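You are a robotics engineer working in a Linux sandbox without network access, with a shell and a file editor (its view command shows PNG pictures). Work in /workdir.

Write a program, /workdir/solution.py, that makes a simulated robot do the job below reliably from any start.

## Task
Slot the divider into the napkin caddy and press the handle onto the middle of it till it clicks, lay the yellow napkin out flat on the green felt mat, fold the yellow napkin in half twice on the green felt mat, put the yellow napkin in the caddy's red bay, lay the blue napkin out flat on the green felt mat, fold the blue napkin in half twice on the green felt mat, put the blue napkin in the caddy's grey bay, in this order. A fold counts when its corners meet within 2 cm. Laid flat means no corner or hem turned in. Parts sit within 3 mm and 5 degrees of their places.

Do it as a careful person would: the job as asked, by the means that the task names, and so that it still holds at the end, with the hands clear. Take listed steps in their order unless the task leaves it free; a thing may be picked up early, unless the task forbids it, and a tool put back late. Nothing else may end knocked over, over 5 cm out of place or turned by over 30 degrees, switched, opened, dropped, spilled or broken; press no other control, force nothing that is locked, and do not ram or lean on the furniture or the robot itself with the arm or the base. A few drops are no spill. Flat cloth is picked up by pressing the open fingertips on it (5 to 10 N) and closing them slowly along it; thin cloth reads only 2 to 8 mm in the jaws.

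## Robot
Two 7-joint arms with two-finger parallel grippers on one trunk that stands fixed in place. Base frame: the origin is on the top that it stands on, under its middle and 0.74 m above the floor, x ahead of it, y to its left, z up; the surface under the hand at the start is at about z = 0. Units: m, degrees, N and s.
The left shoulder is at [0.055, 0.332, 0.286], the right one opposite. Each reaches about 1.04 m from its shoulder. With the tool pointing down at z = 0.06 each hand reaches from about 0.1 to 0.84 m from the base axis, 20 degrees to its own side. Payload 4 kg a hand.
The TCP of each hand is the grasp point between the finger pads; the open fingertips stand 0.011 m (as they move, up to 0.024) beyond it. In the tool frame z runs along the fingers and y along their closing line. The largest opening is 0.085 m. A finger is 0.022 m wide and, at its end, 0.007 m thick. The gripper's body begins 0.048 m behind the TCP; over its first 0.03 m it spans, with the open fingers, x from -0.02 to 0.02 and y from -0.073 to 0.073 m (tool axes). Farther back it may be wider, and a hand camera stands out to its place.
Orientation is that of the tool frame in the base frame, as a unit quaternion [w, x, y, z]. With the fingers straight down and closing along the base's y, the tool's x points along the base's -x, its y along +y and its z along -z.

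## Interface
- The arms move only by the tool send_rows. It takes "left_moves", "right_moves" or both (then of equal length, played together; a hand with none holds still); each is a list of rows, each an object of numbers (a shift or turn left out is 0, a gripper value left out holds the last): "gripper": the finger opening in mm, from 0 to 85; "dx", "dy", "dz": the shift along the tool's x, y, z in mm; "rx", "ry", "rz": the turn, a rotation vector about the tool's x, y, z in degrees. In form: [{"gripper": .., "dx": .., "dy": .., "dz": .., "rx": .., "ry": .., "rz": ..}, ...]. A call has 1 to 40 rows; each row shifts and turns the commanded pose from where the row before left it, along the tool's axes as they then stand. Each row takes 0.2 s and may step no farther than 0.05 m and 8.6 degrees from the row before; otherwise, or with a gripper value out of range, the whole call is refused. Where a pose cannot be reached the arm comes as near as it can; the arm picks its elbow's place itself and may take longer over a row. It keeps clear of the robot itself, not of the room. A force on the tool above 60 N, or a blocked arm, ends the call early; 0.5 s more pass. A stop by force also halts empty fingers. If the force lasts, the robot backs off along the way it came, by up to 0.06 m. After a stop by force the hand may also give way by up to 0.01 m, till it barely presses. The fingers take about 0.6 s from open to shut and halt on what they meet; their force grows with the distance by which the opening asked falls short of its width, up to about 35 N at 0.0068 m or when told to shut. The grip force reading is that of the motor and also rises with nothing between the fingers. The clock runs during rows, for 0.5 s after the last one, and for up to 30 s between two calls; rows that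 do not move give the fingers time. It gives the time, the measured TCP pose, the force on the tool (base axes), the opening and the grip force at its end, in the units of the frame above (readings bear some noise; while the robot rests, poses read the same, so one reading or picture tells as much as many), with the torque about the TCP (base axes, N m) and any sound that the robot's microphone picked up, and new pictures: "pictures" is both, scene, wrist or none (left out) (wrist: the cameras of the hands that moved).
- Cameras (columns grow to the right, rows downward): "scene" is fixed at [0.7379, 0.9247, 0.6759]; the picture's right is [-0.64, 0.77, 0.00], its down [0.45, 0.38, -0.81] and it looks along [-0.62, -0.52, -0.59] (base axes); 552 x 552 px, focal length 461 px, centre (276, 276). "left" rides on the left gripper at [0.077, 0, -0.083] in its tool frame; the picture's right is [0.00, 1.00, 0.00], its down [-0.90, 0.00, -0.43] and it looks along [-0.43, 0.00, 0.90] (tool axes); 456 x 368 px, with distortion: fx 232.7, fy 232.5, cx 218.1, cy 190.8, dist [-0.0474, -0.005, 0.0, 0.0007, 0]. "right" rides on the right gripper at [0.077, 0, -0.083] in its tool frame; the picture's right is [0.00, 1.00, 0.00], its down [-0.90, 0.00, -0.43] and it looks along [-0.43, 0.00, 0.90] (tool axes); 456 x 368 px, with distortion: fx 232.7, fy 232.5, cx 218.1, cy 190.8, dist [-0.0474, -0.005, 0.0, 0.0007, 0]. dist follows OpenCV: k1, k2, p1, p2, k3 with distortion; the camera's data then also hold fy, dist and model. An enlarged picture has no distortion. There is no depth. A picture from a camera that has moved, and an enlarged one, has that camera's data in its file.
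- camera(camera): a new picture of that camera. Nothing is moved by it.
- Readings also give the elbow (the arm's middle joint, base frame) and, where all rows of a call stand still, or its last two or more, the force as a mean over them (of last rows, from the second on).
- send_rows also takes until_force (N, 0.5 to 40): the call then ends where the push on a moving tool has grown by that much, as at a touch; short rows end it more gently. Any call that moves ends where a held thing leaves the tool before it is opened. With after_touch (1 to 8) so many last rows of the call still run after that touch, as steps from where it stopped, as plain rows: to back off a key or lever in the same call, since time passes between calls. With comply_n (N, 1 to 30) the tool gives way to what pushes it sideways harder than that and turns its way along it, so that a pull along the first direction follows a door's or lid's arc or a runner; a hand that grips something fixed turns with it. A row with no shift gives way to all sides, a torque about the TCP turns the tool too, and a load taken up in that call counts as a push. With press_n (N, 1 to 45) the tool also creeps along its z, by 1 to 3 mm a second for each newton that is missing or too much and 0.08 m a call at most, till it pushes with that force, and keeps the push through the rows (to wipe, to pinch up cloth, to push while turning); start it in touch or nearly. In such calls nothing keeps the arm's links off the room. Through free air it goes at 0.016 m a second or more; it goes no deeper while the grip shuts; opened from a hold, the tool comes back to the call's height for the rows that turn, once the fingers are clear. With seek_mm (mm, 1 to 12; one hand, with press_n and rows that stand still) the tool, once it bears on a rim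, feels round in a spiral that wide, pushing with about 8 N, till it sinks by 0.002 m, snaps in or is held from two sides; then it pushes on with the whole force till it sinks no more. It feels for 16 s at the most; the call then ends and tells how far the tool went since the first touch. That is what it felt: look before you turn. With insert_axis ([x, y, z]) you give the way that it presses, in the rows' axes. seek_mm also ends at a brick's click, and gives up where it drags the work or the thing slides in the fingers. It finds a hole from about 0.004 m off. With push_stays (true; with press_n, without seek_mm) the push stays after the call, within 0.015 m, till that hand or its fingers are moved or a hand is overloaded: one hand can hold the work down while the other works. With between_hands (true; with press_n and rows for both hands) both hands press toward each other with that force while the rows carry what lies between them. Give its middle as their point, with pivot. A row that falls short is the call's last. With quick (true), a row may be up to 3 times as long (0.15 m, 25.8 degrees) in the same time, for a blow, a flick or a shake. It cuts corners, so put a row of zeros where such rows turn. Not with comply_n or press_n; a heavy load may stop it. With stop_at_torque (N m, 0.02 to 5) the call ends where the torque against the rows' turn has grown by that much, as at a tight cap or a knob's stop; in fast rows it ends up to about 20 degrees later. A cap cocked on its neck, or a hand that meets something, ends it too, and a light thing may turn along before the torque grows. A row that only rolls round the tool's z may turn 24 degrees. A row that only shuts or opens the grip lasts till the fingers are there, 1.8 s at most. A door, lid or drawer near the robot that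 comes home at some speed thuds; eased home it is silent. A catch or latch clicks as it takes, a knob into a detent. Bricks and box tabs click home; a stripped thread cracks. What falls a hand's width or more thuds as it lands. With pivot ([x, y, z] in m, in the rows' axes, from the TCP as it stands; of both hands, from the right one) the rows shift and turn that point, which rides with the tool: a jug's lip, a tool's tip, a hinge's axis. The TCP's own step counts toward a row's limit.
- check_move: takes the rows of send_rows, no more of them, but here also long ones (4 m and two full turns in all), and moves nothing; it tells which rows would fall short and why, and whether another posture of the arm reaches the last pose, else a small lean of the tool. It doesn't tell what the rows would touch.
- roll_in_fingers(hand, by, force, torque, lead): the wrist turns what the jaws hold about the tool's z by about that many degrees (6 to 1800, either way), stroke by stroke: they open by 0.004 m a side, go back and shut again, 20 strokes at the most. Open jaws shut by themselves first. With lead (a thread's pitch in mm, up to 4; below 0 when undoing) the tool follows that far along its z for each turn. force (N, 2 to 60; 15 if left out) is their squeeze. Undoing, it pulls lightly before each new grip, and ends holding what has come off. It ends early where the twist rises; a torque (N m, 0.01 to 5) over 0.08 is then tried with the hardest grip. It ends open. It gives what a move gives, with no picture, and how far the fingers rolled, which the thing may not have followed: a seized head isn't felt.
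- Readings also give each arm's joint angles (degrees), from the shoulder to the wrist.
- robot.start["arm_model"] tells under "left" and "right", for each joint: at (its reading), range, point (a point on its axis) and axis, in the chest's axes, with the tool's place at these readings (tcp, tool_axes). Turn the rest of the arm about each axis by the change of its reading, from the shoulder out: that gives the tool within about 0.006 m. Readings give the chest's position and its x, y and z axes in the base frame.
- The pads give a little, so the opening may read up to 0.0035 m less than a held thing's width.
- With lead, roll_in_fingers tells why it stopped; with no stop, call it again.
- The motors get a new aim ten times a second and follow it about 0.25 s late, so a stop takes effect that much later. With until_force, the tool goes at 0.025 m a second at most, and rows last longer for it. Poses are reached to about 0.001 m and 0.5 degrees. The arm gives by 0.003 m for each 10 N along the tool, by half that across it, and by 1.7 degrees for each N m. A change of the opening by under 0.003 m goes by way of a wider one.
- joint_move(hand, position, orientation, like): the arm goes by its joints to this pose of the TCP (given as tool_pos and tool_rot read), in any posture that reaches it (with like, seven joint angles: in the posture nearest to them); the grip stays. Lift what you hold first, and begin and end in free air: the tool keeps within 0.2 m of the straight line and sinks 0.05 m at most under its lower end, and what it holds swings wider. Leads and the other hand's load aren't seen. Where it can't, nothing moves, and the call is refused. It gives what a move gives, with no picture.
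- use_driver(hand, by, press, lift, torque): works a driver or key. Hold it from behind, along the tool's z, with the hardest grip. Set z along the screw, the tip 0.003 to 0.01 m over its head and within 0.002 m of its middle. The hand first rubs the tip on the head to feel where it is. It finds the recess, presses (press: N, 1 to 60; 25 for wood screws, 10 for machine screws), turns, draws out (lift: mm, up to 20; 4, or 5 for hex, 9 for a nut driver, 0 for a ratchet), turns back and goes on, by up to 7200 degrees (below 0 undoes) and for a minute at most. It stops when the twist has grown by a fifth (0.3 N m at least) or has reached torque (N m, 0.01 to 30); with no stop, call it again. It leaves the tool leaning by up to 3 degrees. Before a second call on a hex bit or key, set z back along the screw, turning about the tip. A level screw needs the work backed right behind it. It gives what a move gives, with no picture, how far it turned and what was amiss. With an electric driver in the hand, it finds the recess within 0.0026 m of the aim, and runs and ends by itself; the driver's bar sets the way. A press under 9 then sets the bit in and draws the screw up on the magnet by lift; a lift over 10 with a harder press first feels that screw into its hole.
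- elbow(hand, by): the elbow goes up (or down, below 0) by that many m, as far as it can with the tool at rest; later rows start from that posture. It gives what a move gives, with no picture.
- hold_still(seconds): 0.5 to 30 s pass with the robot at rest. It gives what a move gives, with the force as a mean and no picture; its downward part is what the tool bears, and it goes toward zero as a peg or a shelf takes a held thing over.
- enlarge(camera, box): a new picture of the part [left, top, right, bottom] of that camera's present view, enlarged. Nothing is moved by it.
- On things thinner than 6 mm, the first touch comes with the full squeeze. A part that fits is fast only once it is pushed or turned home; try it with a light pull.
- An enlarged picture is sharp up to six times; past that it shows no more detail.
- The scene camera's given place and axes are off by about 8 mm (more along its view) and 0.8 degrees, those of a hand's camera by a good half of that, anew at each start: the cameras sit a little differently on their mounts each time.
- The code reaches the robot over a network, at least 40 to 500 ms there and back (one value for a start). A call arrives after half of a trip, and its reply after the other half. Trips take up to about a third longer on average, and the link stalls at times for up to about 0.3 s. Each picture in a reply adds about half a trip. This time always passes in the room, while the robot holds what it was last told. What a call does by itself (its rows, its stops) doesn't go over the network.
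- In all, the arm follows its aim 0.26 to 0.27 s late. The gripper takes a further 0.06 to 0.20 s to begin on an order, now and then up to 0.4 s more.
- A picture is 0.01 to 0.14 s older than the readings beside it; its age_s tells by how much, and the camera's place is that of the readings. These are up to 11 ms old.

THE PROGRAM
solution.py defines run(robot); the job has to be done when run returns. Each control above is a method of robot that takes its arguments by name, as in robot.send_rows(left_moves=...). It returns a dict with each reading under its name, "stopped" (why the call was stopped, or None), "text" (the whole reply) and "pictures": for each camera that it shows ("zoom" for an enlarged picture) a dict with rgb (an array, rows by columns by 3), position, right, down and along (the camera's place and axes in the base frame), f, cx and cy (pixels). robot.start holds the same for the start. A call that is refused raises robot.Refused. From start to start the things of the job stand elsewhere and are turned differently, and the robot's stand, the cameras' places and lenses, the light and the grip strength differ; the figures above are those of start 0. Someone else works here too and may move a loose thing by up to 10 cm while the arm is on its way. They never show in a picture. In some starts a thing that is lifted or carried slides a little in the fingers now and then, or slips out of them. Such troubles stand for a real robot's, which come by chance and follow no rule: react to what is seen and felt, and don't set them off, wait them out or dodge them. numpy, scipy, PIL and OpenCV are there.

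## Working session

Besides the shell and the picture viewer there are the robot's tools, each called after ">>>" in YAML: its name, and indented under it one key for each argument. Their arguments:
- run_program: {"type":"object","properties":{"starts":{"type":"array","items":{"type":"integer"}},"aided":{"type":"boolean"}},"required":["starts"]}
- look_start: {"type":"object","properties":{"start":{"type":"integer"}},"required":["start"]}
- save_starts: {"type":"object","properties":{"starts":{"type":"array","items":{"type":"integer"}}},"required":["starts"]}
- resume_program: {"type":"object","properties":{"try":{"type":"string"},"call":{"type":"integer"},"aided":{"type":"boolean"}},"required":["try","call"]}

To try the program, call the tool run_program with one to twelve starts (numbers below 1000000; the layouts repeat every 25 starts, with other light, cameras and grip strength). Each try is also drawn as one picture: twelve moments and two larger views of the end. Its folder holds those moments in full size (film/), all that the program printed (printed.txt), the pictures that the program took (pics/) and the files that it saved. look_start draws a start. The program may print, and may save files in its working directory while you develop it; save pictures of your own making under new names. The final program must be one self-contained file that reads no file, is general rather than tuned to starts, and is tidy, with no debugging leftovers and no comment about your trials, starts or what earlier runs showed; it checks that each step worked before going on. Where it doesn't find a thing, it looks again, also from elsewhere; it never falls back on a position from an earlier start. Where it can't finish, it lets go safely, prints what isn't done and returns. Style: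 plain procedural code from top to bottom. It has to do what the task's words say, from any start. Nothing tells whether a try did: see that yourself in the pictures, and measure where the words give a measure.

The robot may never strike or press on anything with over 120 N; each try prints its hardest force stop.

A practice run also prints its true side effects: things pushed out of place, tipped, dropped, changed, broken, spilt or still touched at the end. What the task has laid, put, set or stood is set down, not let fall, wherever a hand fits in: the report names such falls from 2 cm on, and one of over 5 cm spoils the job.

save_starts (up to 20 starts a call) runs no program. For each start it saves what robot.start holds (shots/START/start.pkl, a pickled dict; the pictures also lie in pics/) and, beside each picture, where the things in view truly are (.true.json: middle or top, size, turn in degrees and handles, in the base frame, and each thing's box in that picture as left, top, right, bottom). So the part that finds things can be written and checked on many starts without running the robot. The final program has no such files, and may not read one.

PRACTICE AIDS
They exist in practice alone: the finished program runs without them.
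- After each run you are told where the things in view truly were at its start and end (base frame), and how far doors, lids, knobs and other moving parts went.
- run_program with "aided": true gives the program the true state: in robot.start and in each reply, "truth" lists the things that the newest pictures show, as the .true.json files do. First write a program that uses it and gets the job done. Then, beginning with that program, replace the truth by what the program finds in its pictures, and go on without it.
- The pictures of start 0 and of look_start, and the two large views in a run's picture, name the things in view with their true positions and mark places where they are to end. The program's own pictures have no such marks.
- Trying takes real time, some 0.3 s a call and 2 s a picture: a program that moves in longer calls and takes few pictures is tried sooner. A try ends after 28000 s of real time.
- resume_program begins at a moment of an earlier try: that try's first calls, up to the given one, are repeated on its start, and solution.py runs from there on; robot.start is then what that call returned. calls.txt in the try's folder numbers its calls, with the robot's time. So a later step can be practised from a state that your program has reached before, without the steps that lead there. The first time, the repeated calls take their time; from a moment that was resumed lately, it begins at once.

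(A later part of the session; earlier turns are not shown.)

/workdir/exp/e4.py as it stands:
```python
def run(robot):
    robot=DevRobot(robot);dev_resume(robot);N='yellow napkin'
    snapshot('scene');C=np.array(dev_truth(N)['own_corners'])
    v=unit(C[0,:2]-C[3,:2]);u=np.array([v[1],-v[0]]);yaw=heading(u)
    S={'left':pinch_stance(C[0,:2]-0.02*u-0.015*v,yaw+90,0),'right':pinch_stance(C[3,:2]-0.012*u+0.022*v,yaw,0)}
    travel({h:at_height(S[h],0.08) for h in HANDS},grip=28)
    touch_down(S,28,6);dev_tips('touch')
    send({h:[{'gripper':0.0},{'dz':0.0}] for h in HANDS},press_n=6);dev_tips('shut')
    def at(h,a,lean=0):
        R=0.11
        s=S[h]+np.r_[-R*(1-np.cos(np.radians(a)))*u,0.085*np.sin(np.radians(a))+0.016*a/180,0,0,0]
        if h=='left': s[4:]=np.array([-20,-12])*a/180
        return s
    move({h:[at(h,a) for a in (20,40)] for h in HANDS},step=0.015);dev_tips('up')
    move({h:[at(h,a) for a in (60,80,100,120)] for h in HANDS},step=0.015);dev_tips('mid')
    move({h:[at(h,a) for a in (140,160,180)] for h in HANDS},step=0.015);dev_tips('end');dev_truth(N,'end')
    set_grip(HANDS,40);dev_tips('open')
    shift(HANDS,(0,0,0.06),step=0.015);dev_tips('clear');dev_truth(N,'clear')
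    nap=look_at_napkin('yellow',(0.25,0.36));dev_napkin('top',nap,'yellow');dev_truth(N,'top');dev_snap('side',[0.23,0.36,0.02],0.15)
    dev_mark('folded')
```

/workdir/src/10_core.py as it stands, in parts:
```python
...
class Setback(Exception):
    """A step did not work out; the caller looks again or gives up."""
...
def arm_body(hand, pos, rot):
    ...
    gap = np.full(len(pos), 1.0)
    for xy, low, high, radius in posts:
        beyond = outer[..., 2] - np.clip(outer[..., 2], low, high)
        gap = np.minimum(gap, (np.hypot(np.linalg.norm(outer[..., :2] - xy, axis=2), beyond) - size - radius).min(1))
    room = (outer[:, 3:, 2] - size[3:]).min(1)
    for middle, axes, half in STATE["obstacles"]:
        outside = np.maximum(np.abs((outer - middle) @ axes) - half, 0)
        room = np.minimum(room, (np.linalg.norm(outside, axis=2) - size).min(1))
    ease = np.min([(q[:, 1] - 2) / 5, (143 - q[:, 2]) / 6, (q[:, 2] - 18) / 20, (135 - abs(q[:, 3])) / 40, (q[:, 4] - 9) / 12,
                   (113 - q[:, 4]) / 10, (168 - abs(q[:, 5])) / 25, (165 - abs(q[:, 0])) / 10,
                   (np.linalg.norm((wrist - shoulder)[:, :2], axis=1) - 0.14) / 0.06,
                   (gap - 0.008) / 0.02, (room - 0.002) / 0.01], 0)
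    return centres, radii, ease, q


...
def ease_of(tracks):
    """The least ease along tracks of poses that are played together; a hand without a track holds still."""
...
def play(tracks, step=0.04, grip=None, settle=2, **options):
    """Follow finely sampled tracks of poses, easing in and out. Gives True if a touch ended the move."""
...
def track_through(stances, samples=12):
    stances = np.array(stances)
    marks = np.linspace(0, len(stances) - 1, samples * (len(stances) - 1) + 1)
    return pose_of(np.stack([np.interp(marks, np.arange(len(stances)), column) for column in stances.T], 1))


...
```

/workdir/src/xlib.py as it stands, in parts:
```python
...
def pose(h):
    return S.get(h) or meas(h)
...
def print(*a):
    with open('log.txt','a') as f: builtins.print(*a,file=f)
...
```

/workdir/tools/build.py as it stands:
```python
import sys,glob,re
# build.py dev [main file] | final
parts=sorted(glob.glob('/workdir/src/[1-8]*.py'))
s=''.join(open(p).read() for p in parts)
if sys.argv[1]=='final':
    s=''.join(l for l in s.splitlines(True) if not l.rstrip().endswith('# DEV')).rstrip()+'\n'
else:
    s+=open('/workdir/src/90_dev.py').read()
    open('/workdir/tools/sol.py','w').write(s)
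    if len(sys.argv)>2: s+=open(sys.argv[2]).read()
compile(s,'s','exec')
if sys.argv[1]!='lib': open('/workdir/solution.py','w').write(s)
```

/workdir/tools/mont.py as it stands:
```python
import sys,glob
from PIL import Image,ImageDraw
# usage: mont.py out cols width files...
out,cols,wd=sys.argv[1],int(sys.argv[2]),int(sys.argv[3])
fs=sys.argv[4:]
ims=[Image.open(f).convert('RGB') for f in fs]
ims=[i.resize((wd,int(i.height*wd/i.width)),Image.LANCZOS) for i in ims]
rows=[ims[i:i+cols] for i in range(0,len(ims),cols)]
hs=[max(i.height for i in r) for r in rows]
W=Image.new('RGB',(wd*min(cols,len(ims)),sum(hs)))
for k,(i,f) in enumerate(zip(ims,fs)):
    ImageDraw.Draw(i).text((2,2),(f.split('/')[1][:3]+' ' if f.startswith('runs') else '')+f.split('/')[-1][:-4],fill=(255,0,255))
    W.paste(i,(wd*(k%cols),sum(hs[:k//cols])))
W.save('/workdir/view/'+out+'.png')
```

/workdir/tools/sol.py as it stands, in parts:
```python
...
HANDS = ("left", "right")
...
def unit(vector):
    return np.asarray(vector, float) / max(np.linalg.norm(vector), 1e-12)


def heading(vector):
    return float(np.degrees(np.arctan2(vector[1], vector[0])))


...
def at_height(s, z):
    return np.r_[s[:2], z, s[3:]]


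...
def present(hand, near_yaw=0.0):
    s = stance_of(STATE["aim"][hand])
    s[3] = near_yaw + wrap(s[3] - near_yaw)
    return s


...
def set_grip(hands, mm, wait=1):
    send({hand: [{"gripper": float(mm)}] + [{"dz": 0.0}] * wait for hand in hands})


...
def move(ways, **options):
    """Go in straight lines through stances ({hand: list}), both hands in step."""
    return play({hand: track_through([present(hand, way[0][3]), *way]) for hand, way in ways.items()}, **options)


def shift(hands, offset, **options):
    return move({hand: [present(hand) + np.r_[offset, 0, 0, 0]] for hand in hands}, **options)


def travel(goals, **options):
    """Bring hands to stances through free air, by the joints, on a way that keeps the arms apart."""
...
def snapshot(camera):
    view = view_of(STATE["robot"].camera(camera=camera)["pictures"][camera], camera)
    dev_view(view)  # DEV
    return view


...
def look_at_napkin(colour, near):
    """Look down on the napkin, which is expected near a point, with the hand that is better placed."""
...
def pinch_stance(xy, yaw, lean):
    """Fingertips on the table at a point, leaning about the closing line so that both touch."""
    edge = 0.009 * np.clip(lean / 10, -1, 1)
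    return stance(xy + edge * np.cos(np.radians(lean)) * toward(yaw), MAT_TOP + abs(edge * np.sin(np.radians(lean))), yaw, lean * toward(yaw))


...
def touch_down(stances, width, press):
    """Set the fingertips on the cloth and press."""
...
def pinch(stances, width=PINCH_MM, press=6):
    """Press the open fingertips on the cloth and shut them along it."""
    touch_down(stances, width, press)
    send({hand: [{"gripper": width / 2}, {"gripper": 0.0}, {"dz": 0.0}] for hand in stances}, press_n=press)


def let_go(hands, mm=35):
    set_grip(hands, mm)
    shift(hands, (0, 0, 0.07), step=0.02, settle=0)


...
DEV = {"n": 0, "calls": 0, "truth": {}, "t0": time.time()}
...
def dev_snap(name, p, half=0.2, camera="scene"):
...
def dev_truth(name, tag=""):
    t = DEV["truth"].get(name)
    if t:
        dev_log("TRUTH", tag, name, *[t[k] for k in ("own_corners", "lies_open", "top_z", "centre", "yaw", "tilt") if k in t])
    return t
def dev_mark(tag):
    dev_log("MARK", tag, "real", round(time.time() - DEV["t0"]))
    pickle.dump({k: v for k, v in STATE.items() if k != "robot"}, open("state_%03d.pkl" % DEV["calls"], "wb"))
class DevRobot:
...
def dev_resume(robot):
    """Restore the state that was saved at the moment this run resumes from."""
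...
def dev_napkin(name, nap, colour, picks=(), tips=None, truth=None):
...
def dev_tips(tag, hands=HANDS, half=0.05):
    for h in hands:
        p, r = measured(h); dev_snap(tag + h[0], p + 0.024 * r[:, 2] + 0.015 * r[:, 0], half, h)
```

```bash
cd /workdir; R=$(ls -d runs/* | tail -n 1); grep -v travel $R/calls.log | cut -c1-170; cut -c1-200 $R/log.txt; rm -f view/a.png; python3 tools/mont.py a 5 340 $R/d/*.png
```

```text
82 267.5 touch_down>move [7]  L 202.3,476.3,31.5 w0.0 F0.7,0.0,-0.4 j37/-15  
83 269.1 touch_down [3] {'press_n': 3} L 201.6,476.1,30.4 w0.0 F1.2,-0.7,6.2 j37/-15  
84 271.2 move [6] {'press_n': 3} L 176.9,496.2,30.3 w0.0 F1.1,-0.3,3.2 j37/-13  
85 273.5 shift>move [7]  L 176.9,497.5,100.4 w0.0 F1.1,-1.0,0.3 j26/-17  
93 295.3 pinch>touch_down>move [7]  L 295.5,476.8,30.5 w49.9 F0.4,0.1,-0.3 j32/-2 R 279.3,254.7,33.5 w49.9 F0.0,0.7,0.4 j53/-6  
94 296.9 pinch>touch_down [3] {'press_n': 6} L 295.8,475.8,26.3 w49.9 F-0.4,1.6,4.2 j33/-2 R 279.5,255.4,26.4 w49.9 F-0.6,0.4,0.2 j54/-6  
95 298.4 pinch>touch_down [3] {'press_n': 6} L 295.9,475.9,26.1 w50.4 F-0.9,0.8,8.0 j33/-2 R 279.7,255.8,26.2 w50.3 F-1.4,-2.1,6.4 j54/-6  
96 305.3 pinch [3] {'press_n': 6} L 296.0,475.9,29.5 w2.5 F0.6,-0.7,4.9 j32/-2 R 278.7,257.9,29.2 w3.6 F-0.9,0.8,7.1 j54/-6  
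99 310.0 move [13]  L 292.6,474.9,183.3 w2.5 F-0.5,-3.0,1.2 j9/2 R 280.8,253.4,182.9 w1.8 F0.0,3.2,-0.3 j43/-7  
101 315.9 move [22]  L 218.7,475.9,39.5 w2.5 F0.8,-1.8,0.4 j28/-1 R 205.9,255.5,38.7 w1.8 F0.5,1.8,-0.7 j51/-6  
103 318.2 let_go>set_grip [2]  L 218.8,476.0,39.6 w40.3 F0.1,-0.2,0.4 j28/-1 R 206.0,255.5,38.7 w39.8 F0.2,0.1,0.0 j51/-6  
104 320.4 let_go>shift>move [6]  L 218.7,475.9,108.9 w40.3 F-0.1,-0.2,-0.2 j14/0 R 205.2,254.2,108.0 w39.8 F0.4,-0.8,-0.2 j45/-5  
110 333.8 pinch>touch_down>move [7]  L 237.0,370.7,31.9 w60.5 F-0.6,0.7,0.1 j32/-5  
111 335.3 pinch>touch_down [3] {'press_n': 8} L 235.3,370.4,25.4 w60.5 F-0.5,-0.1,3.5 j33/-5  
112 336.8 pinch>touch_down [3] {'press_n': 8} L 235.1,370.8,24.9 w61.3 F0.5,-0.3,9.0 j34/-4  
113 343.5 pinch [3] {'press_n': 8} L 236.2,371.3,30.3 w5.3 F0.3,2.5,7.7 j33/-5  
115 347.6 move [13]  L 235.7,369.5,192.4 w2.6 F0.4,0.1,0.3 j5/-10  
117 353.6 move [22]  L 236.1,294.3,43.4 w2.6 F0.4,0.5,-0.7 j30/-9  
119 355.9 let_go>set_grip [2]  L 236.2,294.3,43.4 w44.4 F0.3,-0.1,0.5 j30/-9  
120 358.0 let_go>shift>move [6]  L 235.6,296.1,113.1 w44.4 F0.5,0.1,-0.2 j16/-12  
[79 261s] RESUMED /workdir/runs/012_start7/state_079.pkl
[80 261s] TRUTH  yellow napkin [[0.433, 0.494, 0.004], [0.188, 0.479, 0.01], [0.149, 0.241, 0.021], [0.407, 0.225, 0.004]] 0.9 0.021 [0.294, 0.364, 0.006]
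[91 284s] TRUTH ironed yellow napkin [[0.431, 0.497, 0.004], [0.161, 0.503, 0.011], [0.15, 0.238, 0.022], [0.407, 0.225, 0.004]] 0.96 0.022 [0.288, 0.369, 0.005]
[100 310s] TRUTH hang yellow napkin [[0.371, 0.491, 0.121], [0.237, 0.469, 0.068], [0.255, 0.221, 0.088], [0.286, 0.248, 0.047]] 0.26 0.184 [0.284, 0.367, 0.123]
[108 324s] TRUTH fold1 yellow napkin [[0.315, 0.515, 0.004], [0.244, 0.47, 0.004], [0.251, 0.227, 0.004], [0.317, 0.239, 0.004]] 0.53 0.026 [0.238, 0.37, 0.008]
[108 324s] MARK fold1 real 193
[116 348s] TRUTH hang yellow napkin [[0.265, 0.374, 0.019], [0.233, 0.37, 0.072], [0.222, 0.327, 0.033], [0.28, 0.341, 0.048]] 0.15 0.196 [0.228, 0.366, 0.119]
[124 363s] TRUTH fold2 yellow napkin [[0.27, 0.437, 0.004], [0.234, 0.385, 0.015], [0.223, 0.372, 0.004], [0.271, 0.388, 0.008]] 0.24 0.058 [0.226, 0.34, 0.018]
[124 363s] MARK fold2 real 353
```

View /workdir/view/a.png

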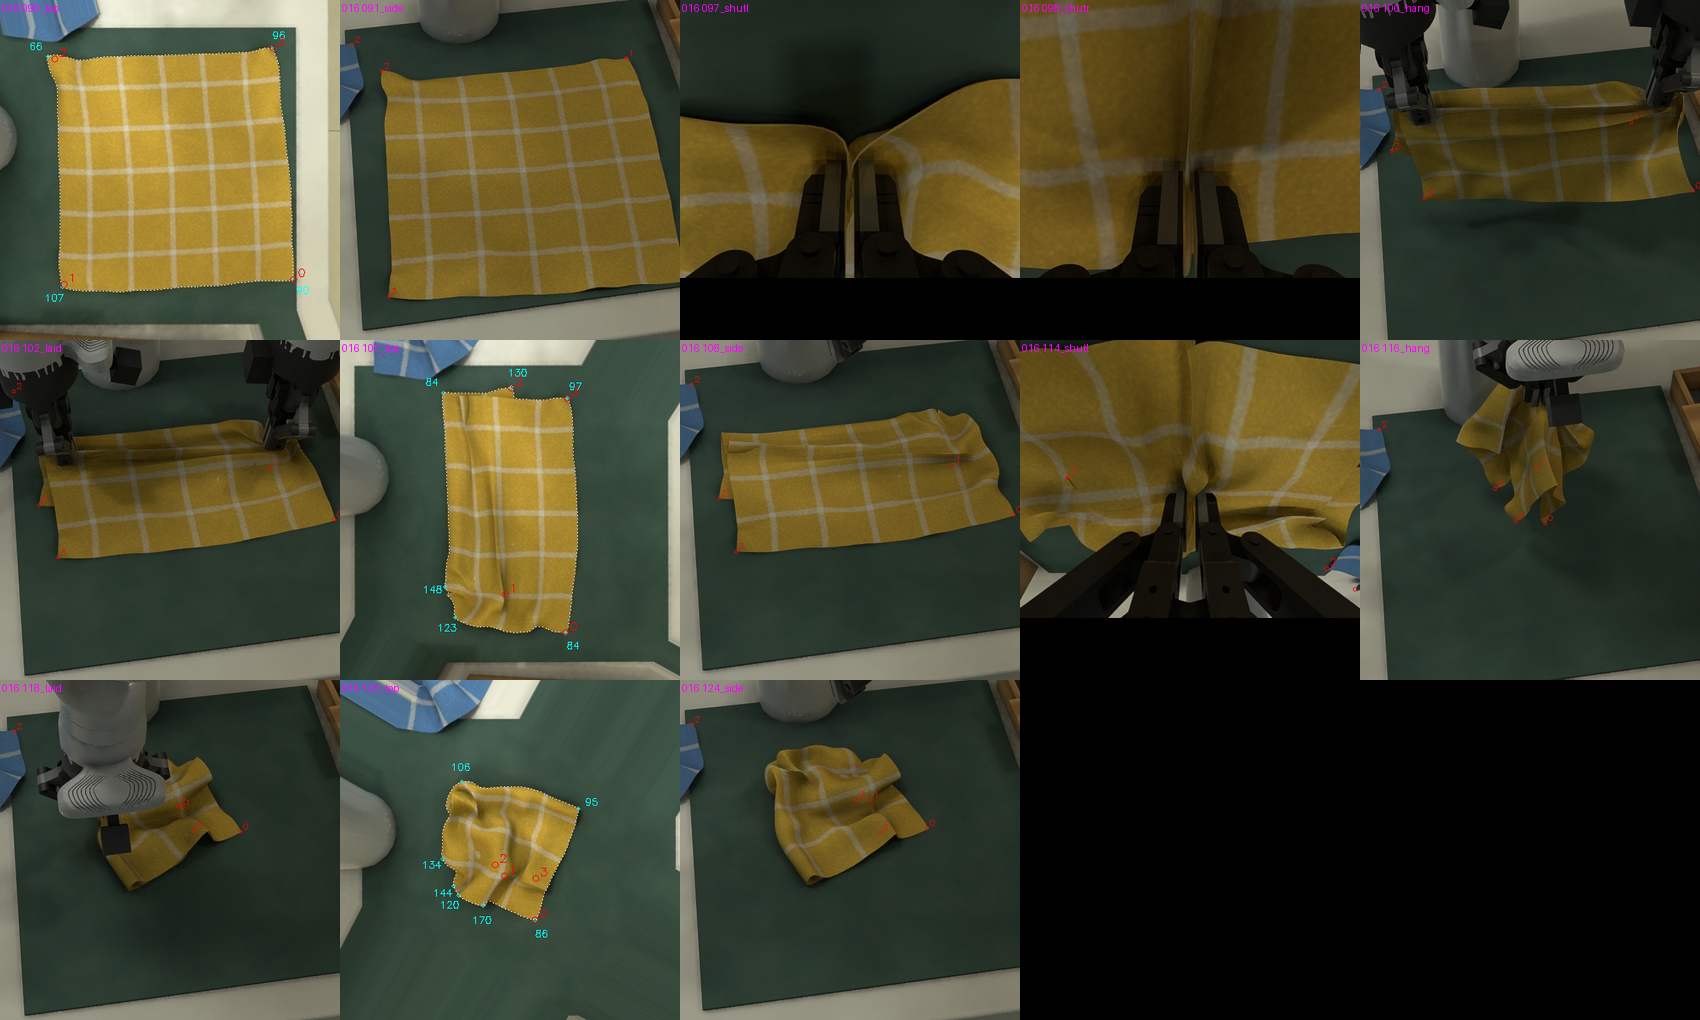

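```bash
cd /workdir && cat > exp/e6.py <<'E'
def run(robot):
    robot=DevRobot(robot);dev_resume(robot);N='yellow napkin'
    def top(tag):
        nap=look_at_napkin('yellow',(0.28,0.36));dev_napkin('top',nap,'yellow');dev_snap('side',[0.25,0.36,0.02],0.15)
        return np.array(dev_truth(N,tag)['own_corners'])[:,:2]
    snapshot('scene');C=np.array(dev_truth(N)['own_corners'])[:,:2]
    s=pinch_stance(C[1]+[0.012,-0.004],45,-22)
    travel({'left':at_height(s,0.08)},grip=0);touch_down({'left':s},0,3)
    move({'left':[present('left')+[-0.025,0.02,0,0,0,0]]},step=0.006,press_n=3,settle=0);shift(['left'],(0,0,0.07))
    snapshot('scene');C=np.array(dev_truth(N)['own_corners'])[:,:2]
    v=unit(C[0]-C[3]);u=np.array([v[1],-v[0]]);yaw=heading(v)
    S={'left':pinch_stance(C[0]-0.017*u-0.018*v,yaw,-10),'right':pinch_stance(C[3]-0.017*u+0.018*v,yaw,10)}
    travel({h:at_height(S[h],0.08) for h in HANDS},grip=42)
    pinch(S,42);dev_tips('shut');dev_snap('shut',[0.28,0.36,0.03],0.17);dev_truth(N,'shut')
    def at(h,a,d,lean,z):
        s=S[h]+np.r_[0.097*(1-np.cos(np.radians(a)))*d,0.07*np.sin(np.radians(a))+z*a/180,0,-lean*d*a/180]
        return s
    move({h:[at(h,a,-u,25*(h=='left'),0.012) for a in range(20,181,20)] for h in HANDS},step=0.015);dev_snap('end',[0.25,0.36,0.03],0.15);dev_truth(N,'end')
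    set_grip(HANDS,70);dev_tips('open')
    shift(HANDS,(0,0,0.07),step=0.015)
    C=top('fold1');dev_mark('fold1')
    c=np.array(DEV['truth'][N]['centre'][:2]);v=unit(C[0]+C[1]-C[2]-C[3]);yaw=heading(v)-90
    e=min((C[2]-c)@v,(C[3]-c)@v)
    s=pinch_stance(c+(e+0.017)*v,yaw,-18);S={'left':s}
    travel({'left':at_height(s,0.08)},grip=44);pinch(S,44,8);dev_tips('shut',['left'],0.08)
    move({'left':[at('left',a,v,0,0.018) for a in range(20,101,20)]},step=0.015);dev_snap('mid',[0.25,0.36,0.03],0.15)
    move({'left':[at('left',a,v,0,0.018) for a in range(120,181,20)]},step=0.015);dev_tips('end',['left'],0.08);dev_truth(N,'end')
    let_go(['left'],70);top('fold2');dev_mark('fold2')
E
python3 tools/build.py dev exp/e6.py
cat > tools/last.sh <<'E'
cd /workdir; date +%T; R=$(ls -d runs/* | tail -n 1); grep -E "${3:-pinch \[|stopped|reach}" $R/calls.log | cut -c1-190; sed 's/yellow napkin //;s/blue napkin //' $R/log.txt | grep -v RESUMED | cut -c1-190; rm -f view/a.png; python3 tools/mont.py a ${1:-5} ${2:-340} $R/d/*.png
E
```

```text
(no output)
```

>>> resume_program:
  try: "012_start7"
  call: 79
  aided: true

```text
start 7: the program crashed; ended at 299 s after 16 calls; force stops 0; side effects: yellow napkin is still touched; picture: runs/017_start7/film.png
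truly, at the start (base frame, m): napkin caddy middle [0.258, 0.663, 0.02], turned 94.0 degrees; caddy divider middle [0.173, 0.658, 0.044], turned 94.0 degrees; caddy handle middle [0.348, 0.669, 0.017], turned 104.0 degrees; yellow napkin middle [0.366, 0.165, 0.017], its own corners [[0.359, 0.057, 0.001], [0.417, 0.141, 0.001], [0.299, 0.26, 0.006], [0.309, 0.14, 0.001]], 32% lying open; green felt mat top [0.25, 0.375, 0.003], turned 90.0 degrees; caddy's red bay top [0.349, 0.669, 0.006], turned 94.0 degrees; blue napkin middle [0.119, 0.102, 0.016], its own corners [[0.093, 0.046, 0.001], [0.04, 0.152, 0.012], [0.089, 0.209, 0.004], [0.217, 0.113, 0.001]], 36% lying open; caddy's grey bay top [0.168, 0.658, 0.006], turned 94.0 degrees; teal sock middle [0.27, -0.11, 0.004], its own corners (two of the hem, then the upper outer ends) [[0.413, -0.142, 0.005], [0.276, -0.044, 0.005], [0.119, -0.122, 0.006], [0.147, -0.172, 0.007]], the middle of its top edge [0.299, -0.114, 0.001], 100% lying open; teal sock middle [0.27, -0.215, 0.004], its own corners (two of the hem, then the upper outer ends) [[0.413, -0.247, 0.005], [0.276, -0.149, 0.005], [0.119, -0.227, 0.006], [0.147, -0.277, 0.007]], the middle of its top edge [0.299, -0.219, 0.001], 100% lying open
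truly, at the end (base frame, m): napkin caddy middle [0.258, 0.663, 0.02], turned 94.0 degrees; caddy divider middle [0.173, 0.658, 0.044], turned 94.0 degrees; caddy handle middle [0.348, 0.669, 0.017], turned 104.0 degrees; yellow napkin middle [0.235, 0.372, 0.009], its own corners [[0.222, 0.515, 0.028], [0.179, 0.503, 0.011], [0.156, 0.236, 0.013], [0.199, 0.244, 0.031]], 51% lying open; green felt mat top [0.25, 0.375, 0.003], turned 90.0 degrees; caddy's red bay top [0.349, 0.669, 0.006], turned 94.0 degrees; blue napkin middle [0.119, 0.102, 0.016], its own corners [[0.093, 0.046, 0.001], [0.04, 0.152, 0.012], [0.089, 0.208, 0.004], [0.217, 0.113, 0.001]], 36% lying open; caddy's grey bay top [0.168, 0.658, 0.006], turned 94.0 degrees; teal sock middle [0.27, -0.11, 0.004], its own corners (two of the hem, then the upper outer ends) [[0.413, -0.142, 0.005], [0.276, -0.044, 0.005], [0.119, -0.122, 0.006], [0.147, -0.172, 0.007]], the middle of its top edge [0.299, -0.114, 0.001], 100% lying open
Traceback (most recent call last):
  File "solution.py", line 832, in run
    move({h:[at(h,a,-u,25*(h=='left'),0.012) for a in range(20,181,20)] for h in HANDS},step=0.015);dev_snap('end',[0.25,0.36,0.03],0.15);dev_truth(N,'end')
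    ~~~~^^^^^^^^^^^^^^^^^^^^^^^^^^^^^^^^^^^^^^^^^^^^^^^^^^^^^^^^^^^^^^^^^^^^^^^^^^^^^^^^^^^^^^^^^^^
  File "solution.py", line 243, in move
    return play({hand: track_through([present(hand, way[0][3]), *way]) for hand, way in ways.items()}, **options)
  File "solution.py", line 225, in play
    raise Setback(stopped)
<run_path>.Setback: stopped in row 21 (left hand): the arm was blocked (upper arm on something outside); the commanded pose is now the measured one
```

```bash
bash /workdir/tools/last.sh
```

```text
14:56:26
91 289.7 pinch [3] {'press_n': 6} L 412.2,474.7,29.5 w2.5 F-2.1,-0.8,6.7 j39/-10 R 393.8,251.7,29.5 w2.2 F-0.3,-0.9,6.0 j59/19  
95 299.1 move [23]  L 211.2,493.6,46.6 w2.5 F-0.1,-0.6,0.5 j69/-79 R 200.6,265.2,48.9 w2.2 F0.4,0.0,-0.1 j50/20 stopped in row 21 (left hand): the arm was blocked (upper arm on something out
[80 261s] TRUTH  [[0.433, 0.494, 0.004], [0.188, 0.479, 0.01], [0.149, 0.241, 0.021], [0.407, 0.225, 0.004]] 0.9 0.021 [0.294, 0.364, 0.006]
[86 274s] TRUTH  [[0.431, 0.497, 0.004], [0.161, 0.502, 0.011], [0.15, 0.238, 0.022], [0.407, 0.225, 0.004]] 0.96 0.022 [0.288, 0.368, 0.005]
[94 290s] TRUTH shut [[0.415, 0.497, 0.008], [0.179, 0.503, 0.011], [0.156, 0.235, 0.012], [0.392, 0.232, 0.012]] 0.89 0.026 [0.298, 0.367, 0.006]
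```

View /workdir/view/a.png

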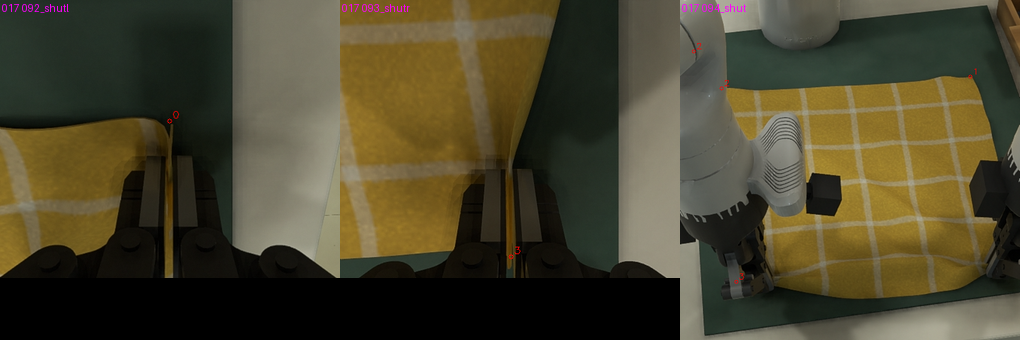

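```bash
cd /workdir && python3 - <<'E'
p='src/10_core.py';s=open(p).read()
s=s.replace("""    return play({hand: track_through([present(hand, way[0][3]), *way]) for hand, way in ways.items()}, **options)
""","""    tracks = {hand: track_through([present(hand, way[0][3]), *way]) for hand, way in ways.items()}
    if ease_of(tracks) < -0.25:
        raise Setback("no clear way for the arms")
    return play(tracks, **options)
""")
open(p,'w').write(s)
s=open('exp/e6.py').read()
s=s.replace("""v=unit(C[0]-C[3]);u=np.array([v[1],-v[0]]);yaw=heading(v)
    S={'left':pinch_stance(C[0]-0.017*u-0.018*v,yaw,-10),'right':pinch_stance(C[3]-0.017*u+0.018*v,yaw,10)}""",
"""C[2]+=[0.005,-0.003];v=unit(C[1]-C[2]);u=unit(C[0]+C[3]-C[1]-C[2]);yaw=heading(v)
    S={'left':pinch_stance(C[1]+0.017*u-0.018*v,yaw,-20),'right':pinch_stance(C[2]+0.017*u+0.018*v,yaw,10)}""")
s=s.replace("at(h,a,-u,25*(h=='left'),0.012)","at(h,a,u,35*(h=='left'),0.012)")
s=s.replace("        return s\n","        if lean: s[5]*=1-a/180*0.7\n        return s\n")
s=s.replace("[0.25,0.36,","[0.33,0.36,").replace("yaw,-18)","yaw,0)")
open('exp/e6.py','w').write(s)
E
python3 tools/build.py dev exp/e6.py
```

```text
(no output)
```

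>>> resume_program:
  try: "012_start7"
  call: 79
  aided: true

```text
start 7: the program crashed; ended at 274 s after 7 calls; force stops 0; side effects: none; picture: runs/018_start7/film.png
truly, at the start (base frame, m): napkin caddy middle [0.258, 0.663, 0.02], turned 94.0 degrees; caddy divider middle [0.173, 0.658, 0.044], turned 94.0 degrees; caddy handle middle [0.348, 0.669, 0.017], turned 104.0 degrees; yellow napkin middle [0.366, 0.165, 0.017], its own corners [[0.359, 0.057, 0.001], [0.417, 0.141, 0.001], [0.299, 0.26, 0.006], [0.309, 0.14, 0.001]], 32% lying open; green felt mat top [0.25, 0.375, 0.003], turned 90.0 degrees; caddy's red bay top [0.349, 0.669, 0.006], turned 94.0 degrees; blue napkin middle [0.119, 0.102, 0.016], its own corners [[0.093, 0.046, 0.001], [0.04, 0.152, 0.012], [0.089, 0.209, 0.004], [0.217, 0.113, 0.001]], 36% lying open; caddy's grey bay top [0.168, 0.658, 0.006], turned 94.0 degrees; teal sock middle [0.27, -0.11, 0.004], its own corners (two of the hem, then the upper outer ends) [[0.413, -0.142, 0.005], [0.276, -0.044, 0.005], [0.119, -0.122, 0.006], [0.147, -0.172, 0.007]], the middle of its top edge [0.299, -0.114, 0.001], 100% lying open; teal sock middle [0.27, -0.215, 0.004], its own corners (two of the hem, then the upper outer ends) [[0.413, -0.247, 0.005], [0.276, -0.149, 0.005], [0.119, -0.227, 0.006], [0.147, -0.277, 0.007]], the middle of its top edge [0.299, -0.219, 0.001], 100% lying open
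truly, at the end (base frame, m): napkin caddy middle [0.258, 0.663, 0.02], turned 94.0 degrees; caddy divider middle [0.173, 0.658, 0.044], turned 94.0 degrees; caddy handle middle [0.348, 0.669, 0.017], turned 104.0 degrees; yellow napkin middle [0.289, 0.368, 0.005], its own corners [[0.431, 0.497, 0.004], [0.161, 0.502, 0.011], [0.15, 0.238, 0.022], [0.407, 0.225, 0.004]], 96% lying open; green felt mat top [0.25, 0.375, 0.003], turned 90.0 degrees; caddy's red bay top [0.349, 0.669, 0.006], turned 94.0 degrees; blue napkin middle [0.119, 0.102, 0.016], its own corners [[0.093, 0.046, 0.001], [0.04, 0.152, 0.012], [0.089, 0.208, 0.004], [0.217, 0.113, 0.001]], 36% lying open; caddy's grey bay top [0.168, 0.658, 0.006], turned 94.0 degrees; teal sock middle [0.27, -0.11, 0.004], its own corners (two of the hem, then the upper outer ends) [[0.413, -0.142, 0.005], [0.276, -0.044, 0.005], [0.119, -0.122, 0.006], [0.147, -0.172, 0.007]], the middle of its top edge [0.299, -0.114, 0.001], 100% lying open; teal sock middle [0.27, -0.215, 0.004], its own corners (two of the hem, then the upper outer ends) [[0.413, -0.247, 0.005], [0.276, -0.149, 0.005], [0.119, -0.227, 0.006], [0.147, -0.277, 0.007]], the middle of its top edge [0.299, -0.219, 0.001], 100% lying open
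Traceback (most recent call last):
  File "solution.py", line 830, in run
    travel({h:at_height(S[h],0.08) for h in HANDS},grip=42)
    ~~~~~~^^^^^^^^^^^^^^^^^^^^^^^^^^^^^^^^^^^^^^^^^^^^^^^^^
  File "solution.py", line 278, in travel
    raise Setback("no clear way for the arms")
<run_path>.Setback: no clear way for the arms
```

```bash
bash /workdir/tools/last.sh
```

```text
14:58:37
[80 261s] TRUTH  [[0.433, 0.494, 0.004], [0.188, 0.479, 0.01], [0.149, 0.241, 0.021], [0.407, 0.225, 0.004]] 0.9 0.021 [0.294, 0.364, 0.006]
[86 274s] TRUTH  [[0.431, 0.497, 0.004], [0.161, 0.502, 0.011], [0.15, 0.238, 0.022], [0.407, 0.225, 0.004]] 0.96 0.022 [0.289, 0.368, 0.005]Traceback (most recent call last):
  File "/workdir/tools/mont.py", line 6, in <module>
    ims=[Image.open(f).convert('RGB') for f in fs]
         ~~~~~~~~~~^^^
    fp = builtins.open(filename, "rb")
FileNotFoundError: [Errno 2] No such file or directory: 'runs/018_start7/d/*.png'
```

View /workdir/view/a.png

```text
The path /workdir/view/a.png does not exist. Please provide a valid path.
```

```bash
cd /workdir && cat > tools/dry.py <<'E'
"""Kinematic dry run of solution.py from a saved state: dry.py state.pkl"""
import sys,pickle,glob,os,numpy as np,tempfile
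from scipy.spatial.transform import Rotation
f=os.path.abspath(sys.argv[1]);st=pickle.load(open(f,'rb'))
G={};exec(compile(open('/workdir/solution.py').read(),'/workdir/solution.py','exec'),G)
vs=[pickle.load(open(p,'rb')) for p in sorted(glob.glob(os.path.dirname(f)+'/v/*.pkl')) if int(os.path.basename(p)[:3])<=int(f[-7:-4])]
class R:
    Refused=Exception
    def __init__(s):
        s.start=s.r=dict(st['reply']);s.pose={h:[np.array(x) for x in st['aim'][h]] for h in ('left','right')}
    def send_rows(s,**k):
        r=dict(s.r);r['stopped']=None
        for h in ('left','right'):
            p,m=s.pose[h]
            for row in k.get(h+'_moves',[]):
                d=np.array([row.get(a,0) for a in ('dx','dy','dz')])/1e3;w=np.array([row.get(a,0) for a in ('rx','ry','rz')])
                assert k.get('quick') or (np.linalg.norm(d)<=0.05 and np.linalg.norm(w)<=8.6),row
                p=p+m@d;m=m@Rotation.from_rotvec(w,degrees=True).as_matrix()
                if 'gripper' in row: r[h+'_grip_width']=max(row['gripper']/1e3,0.0025)
            s.pose[h]=p,m;r[h+'_tool_pos']=list(p);r[h+'_tool_rot']=list(np.roll(Rotation.from_matrix(m).as_quat(),1))
            r[h+'_contact_force']=r[h+'_mean force']=[0,0,k.get('press_n',0)];r[h+'_joint angles']=[0]*7
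        r['t']+=0.5+0.2*max(len(k.get(h+'_moves',[])) for h in ('left','right'));s.r=r;return r
    def camera(s,camera,box=None):
        v=[v for v in vs if v['camera']==camera][-1]
        pic=dict(rgb=v['rgb'],position=v['given_pos'],right=v['given_axes'][0],down=v['given_axes'][1],along=v['given_axes'][2],f=v['f'][0],cx=v['centre'][0]+.5,cy=v['centre'][1]+.5,dist=v['dist'])
        return {'pictures':{camera:pic,'zoom':pic},'truth':list(vs[-1]['truth'].values())}
    enlarge=camera
    def elbow(s,**k): return s.r
    hold_still=elbow
eo=G['ease_of']
def ease_of(tr):
    e=eo(tr)
    if e<0 and len(sys.argv)>2:
        for h in tr:
            b=G['arm_body'](h,*tr[h]);i=b[2].argmin();print('  ease %.2f'%e,h,i,'of',len(b[2]),'%.2f'%b[2][i],b[3][i].round(),G['stance_of']((tr[h][0][i],tr[h][1][i])).round(2))
    return e
G['ease_of']=ease_of
os.chdir(tempfile.mkdtemp());r=R();G['run'](r);print('dry ok',round(r.r['t']-r.start['t']),'s',os.getcwd())
E
python3 tools/dry.py runs/012_start7/state_079.pkl v 2>&1 | (head -n 3; echo ...; tail -n 2)
```

```text
  ease -0.10 left 96 of 97 1.49 [ 56.  21. 134. -12.  44. -15.] [  0.2    0.45   0.08  81.97  -2.79 -19.8 ]
  ease -0.10 right 96 of 97 -0.10 [79. 44. 81.  1. 45. -4.] [ 0.17  0.26  0.08 81.97  1.4   9.9 ]
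  ease -0.20 left 96 of 97 1.49 [ 56.  21. 134. -12.  44. -15.] [  0.2    0.45   0.08  81.97  -2.79 -19.8 ]
...
```

```bash
cd /workdir && sed -i 's/0.018\*v,yaw,10)/0.018*v,yaw,24)/' exp/e6.py && python3 tools/build.py dev exp/e6.py && python3 tools/dry.py runs/012_start7/state_079.pkl v 2>&1 | tail -n 3
```

```text
  File "/workdir/solution.py", line 245, in move
    raise Setback("no clear way for the arms")
Setback: no clear way for the arms
```

```bash
cd /workdir && python3 -u tools/dry.py runs/012_start7/state_079.pkl v 2>&1 | grep -E "ease|line" | cut -c1-150
```

```text
  ease -0.05 left 24 of 25 1.00 [ 56.  34. 137. -18.  28.  -8.] [  0.2    0.45   0.01  81.97  -2.79 -19.8 ]
  ease -0.05 right 24 of 25 -0.05 [ 78.  45. 102.  10.   8. -14.] [ 0.17  0.26  0.01 81.97  3.35 23.76]
  ease -0.52 left 64 of 97 -0.52 [-22.  -1. 131.   0.  50. -15.] [ 0.28  0.24  0.17 -7.31  0.   -0.  ]
  ease -0.52 left 32 of 97 -0.52 [-22.  -1. 131.   0.  50. -15.] [ 0.28  0.24  0.17 -7.31  0.   -0.  ]
  ease -0.52 left 80 of 97 -0.52 [-22.  -1. 131.   0.  50. -15.] [ 0.28  0.24  0.17 -7.31  0.   -0.  ]
  ease -0.52 left 72 of 97 -0.52 [-22.  -1. 131.   0.  50. -15.] [ 0.28  0.24  0.17 -7.31  0.   -0.  ]
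  ease -0.52 left 80 of 97 -0.52 [-22.  -1. 131.   0.  50. -15.] [ 0.28  0.24  0.17 -7.31  0.   -0.  ]
  ease -0.38 left 24 of 25 -0.38 [-22.  29. 145.   0.   6. -15.] [ 0.28  0.24  0.01 -7.31 -0.    0.  ]
  File "/workdir/tools/dry.py", line 38, in <module>
  File "/workdir/solution.py", line 843, in run
  File "/workdir/solution.py", line 649, in pinch
  File "/workdir/solution.py", line 639, in touch_down
  File "/workdir/solution.py", line 245, in move
```

```bash
cd /workdir && sed -i 's/0.018\*v,yaw,24)/0.018*v,yaw,18)/; s/\*v,yaw,0)/*v,yaw,-10)/' exp/e6.py && sed -i 's/(q\[:, 4\] - 9) \/ 12/(q[:, 4] - 5) \/ 14/' src/10_core.py && python3 tools/build.py dev exp/e6.py && python3 tools/dry.py runs/012_start7/state_079.pkl v 2>&1 | tail -n 3
```

```text
dry ok 51 s /tmp/tmpt_69_ryl
```

>>> resume_program:
  try: "012_start7"
  call: 79
  aided: true

```text
start 7: the program ran to its end; ended at 350 s after 43 calls; force stops 0; side effects: none; picture: runs/019_start7/film.png
truly, at the start (base frame, m): napkin caddy middle [0.258, 0.663, 0.02], turned 94.0 degrees; caddy divider middle [0.173, 0.658, 0.044], turned 94.0 degrees; caddy handle middle [0.348, 0.669, 0.017], turned 104.0 degrees; yellow napkin middle [0.366, 0.165, 0.017], its own corners [[0.359, 0.057, 0.001], [0.417, 0.141, 0.001], [0.299, 0.26, 0.006], [0.309, 0.14, 0.001]], 32% lying open; green felt mat top [0.25, 0.375, 0.003], turned 90.0 degrees; caddy's red bay top [0.349, 0.669, 0.006], turned 94.0 degrees; blue napkin middle [0.119, 0.102, 0.016], its own corners [[0.093, 0.046, 0.001], [0.04, 0.152, 0.012], [0.089, 0.209, 0.004], [0.217, 0.113, 0.001]], 36% lying open; caddy's grey bay top [0.168, 0.658, 0.006], turned 94.0 degrees; teal sock middle [0.27, -0.11,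 0.004], its own corners (two of the hem, then the upper outer ends) [[0.413, -0.142, 0.005], [0.276, -0.044, 0.005], [0.119, -0.122, 0.006], [0.147, -0.172, 0.007]], the middle of its top edge [0.299, -0.114, 0.001], 100% lying open; teal sock middle [0.27, -0.215, 0.004], its own corners (two of the hem, then the upper outer ends) [[0.413, -0.247, 0.005], [0.276, -0.149, 0.005], [0.119, -0.227, 0.006], [0.147, -0.277, 0.007]], the middle of its top edge [0.299, -0.219, 0.001], 100% lying open
truly, at the end (base frame, m): napkin caddy middle [0.258, 0.663, 0.02], turned 94.0 degrees; caddy divider middle [0.173, 0.658, 0.044], turned 94.0 degrees; caddy handle middle [0.348, 0.669, 0.017], turned 104.0 degrees; yellow napkin middle [0.364, 0.413, 0.012], its own corners [[0.404, 0.5, 0.004], [0.364, 0.489, 0.006], [0.361, 0.492, 0.008], [0.386, 0.362, 0.01]], 24% lying open; green felt mat top [0.25, 0.375, 0.003], turned 90.0 degrees; caddy's red bay top [0.349, 0.669, 0.006], turned 94.0 degrees; blue napkin middle [0.119, 0.102, 0.016], its own corners [[0.093, 0.046, 0.001], [0.04, 0.152, 0.012], [0.089, 0.208, 0.004], [0.217, 0.113, 0.001]], 36% lying open; teal sock middle [0.27, -0.11, 0.004], its own corners (two of the hem, then the upper outer ends) [[0.413, -0.142, 0.005], [0.276, -0.044, 0.005], [0.119, -0.122, 0.006], [0.147, -0.172, 0.007]], the middle of its top edge [0.299, -0.114, 0.001], 100% lying open; teal sock middle [0.27, -0.215, 0.004], its own corners (two of the hem, then the upper outer ends) [[0.413, -0.247, 0.005], [0.276, -0.149, 0.005], [0.119, -0.227, 0.006], [0.147, -0.277, 0.007]], the middle of its top edge [0.299, -0.219, 0.001], 100% lying open
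```

```bash
bash /workdir/tools/last.sh
```

```text
15:04:25
91 289.8 pinch [3] {'press_n': 6} L 178.3,484.1,30.2 w1.9 F-0.4,0.3,7.0 j35/-10 R 171.7,257.6,30.6 w2.5 F-2.8,1.1,5.3 j47/10  
102 308.6 top>look_at_napkin>travel [] {'hand': 'right', 'by': 0.15} R 319.2,-21.2,243.8 w84.9 F0.2,-0.4,0.0 j17/30  {'right hand out of reach, approached as far as the arm can': 'row 1'}
109 326.5 pinch [3] {'press_n': 8} L 344.3,248.7,30.4 w3.3 F-0.6,2.3,7.8 j36/-17  
118 346.6 top>look_at_napkin>travel [] {'hand': 'left', 'by': 0.15} L 345.3,417.9,357.5 w84.8 F0.0,-1.3,0.3 j9/-18  {'left hand out of reach, approached as far as the arm can': 'row 1'}
119 347.8 top>look_at_napkin>travel [] {'hand': 'right', 'by': 0.15} R 320.1,-21.4,243.6 w84.9 F0.0,-0.5,0.5 j17/30  {'right hand out of reach, approached as far as the arm can': 'row 1'}
[80 261s] TRUTH  [[0.433, 0.494, 0.004], [0.188, 0.479, 0.01], [0.149, 0.241, 0.021], [0.407, 0.225, 0.004]] 0.9 0.021 [0.294, 0.364, 0.006]
[86 274s] TRUTH  [[0.431, 0.497, 0.004], [0.161, 0.503, 0.011], [0.15, 0.238, 0.022], [0.407, 0.225, 0.004]] 0.97 0.022 [0.288, 0.368, 0.005]
[94 290s] TRUTH shut [[0.406, 0.505, 0.004], [0.179, 0.499, 0.004], [0.17, 0.234, 0.003], [0.389, 0.23, 0.004]] 0.88 0.019 [0.271, 0.372, 0.006]
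[96 297s] TRUTH end [[0.404, 0.505, 0.004], [0.373, 0.495, 0.019], [0.365, 0.222, 0.011], [0.392, 0.23, 0.004]] 0.38 0.026 [0.354, 0.366, 0.008]
[105 309s] TRUTH fold1 [[0.405, 0.505, 0.004], [0.364, 0.495, 0.007], [0.333, 0.232, 0.011], [0.393, 0.23, 0.004]] 0.39 0.022 [0.358, 0.367, 0.007]
[105 309s] MARK fold1 real 175
[114 335s] TRUTH end [[0.404, 0.5, 0.004], [0.364, 0.49, 0.006], [0.347, 0.443, 0.056], [0.386, 0.373, 0.02]] 0.22 0.056 [0.363, 0.416, 0.014]
[122 348s] TRUTH fold2 [[0.404, 0.5, 0.004], [0.364, 0.489, 0.006], [0.361, 0.492, 0.008], [0.386, 0.362, 0.01]] 0.24 0.044 [0.364, 0.413, 0.012]
[122 348s] MARK fold2 real 274
```

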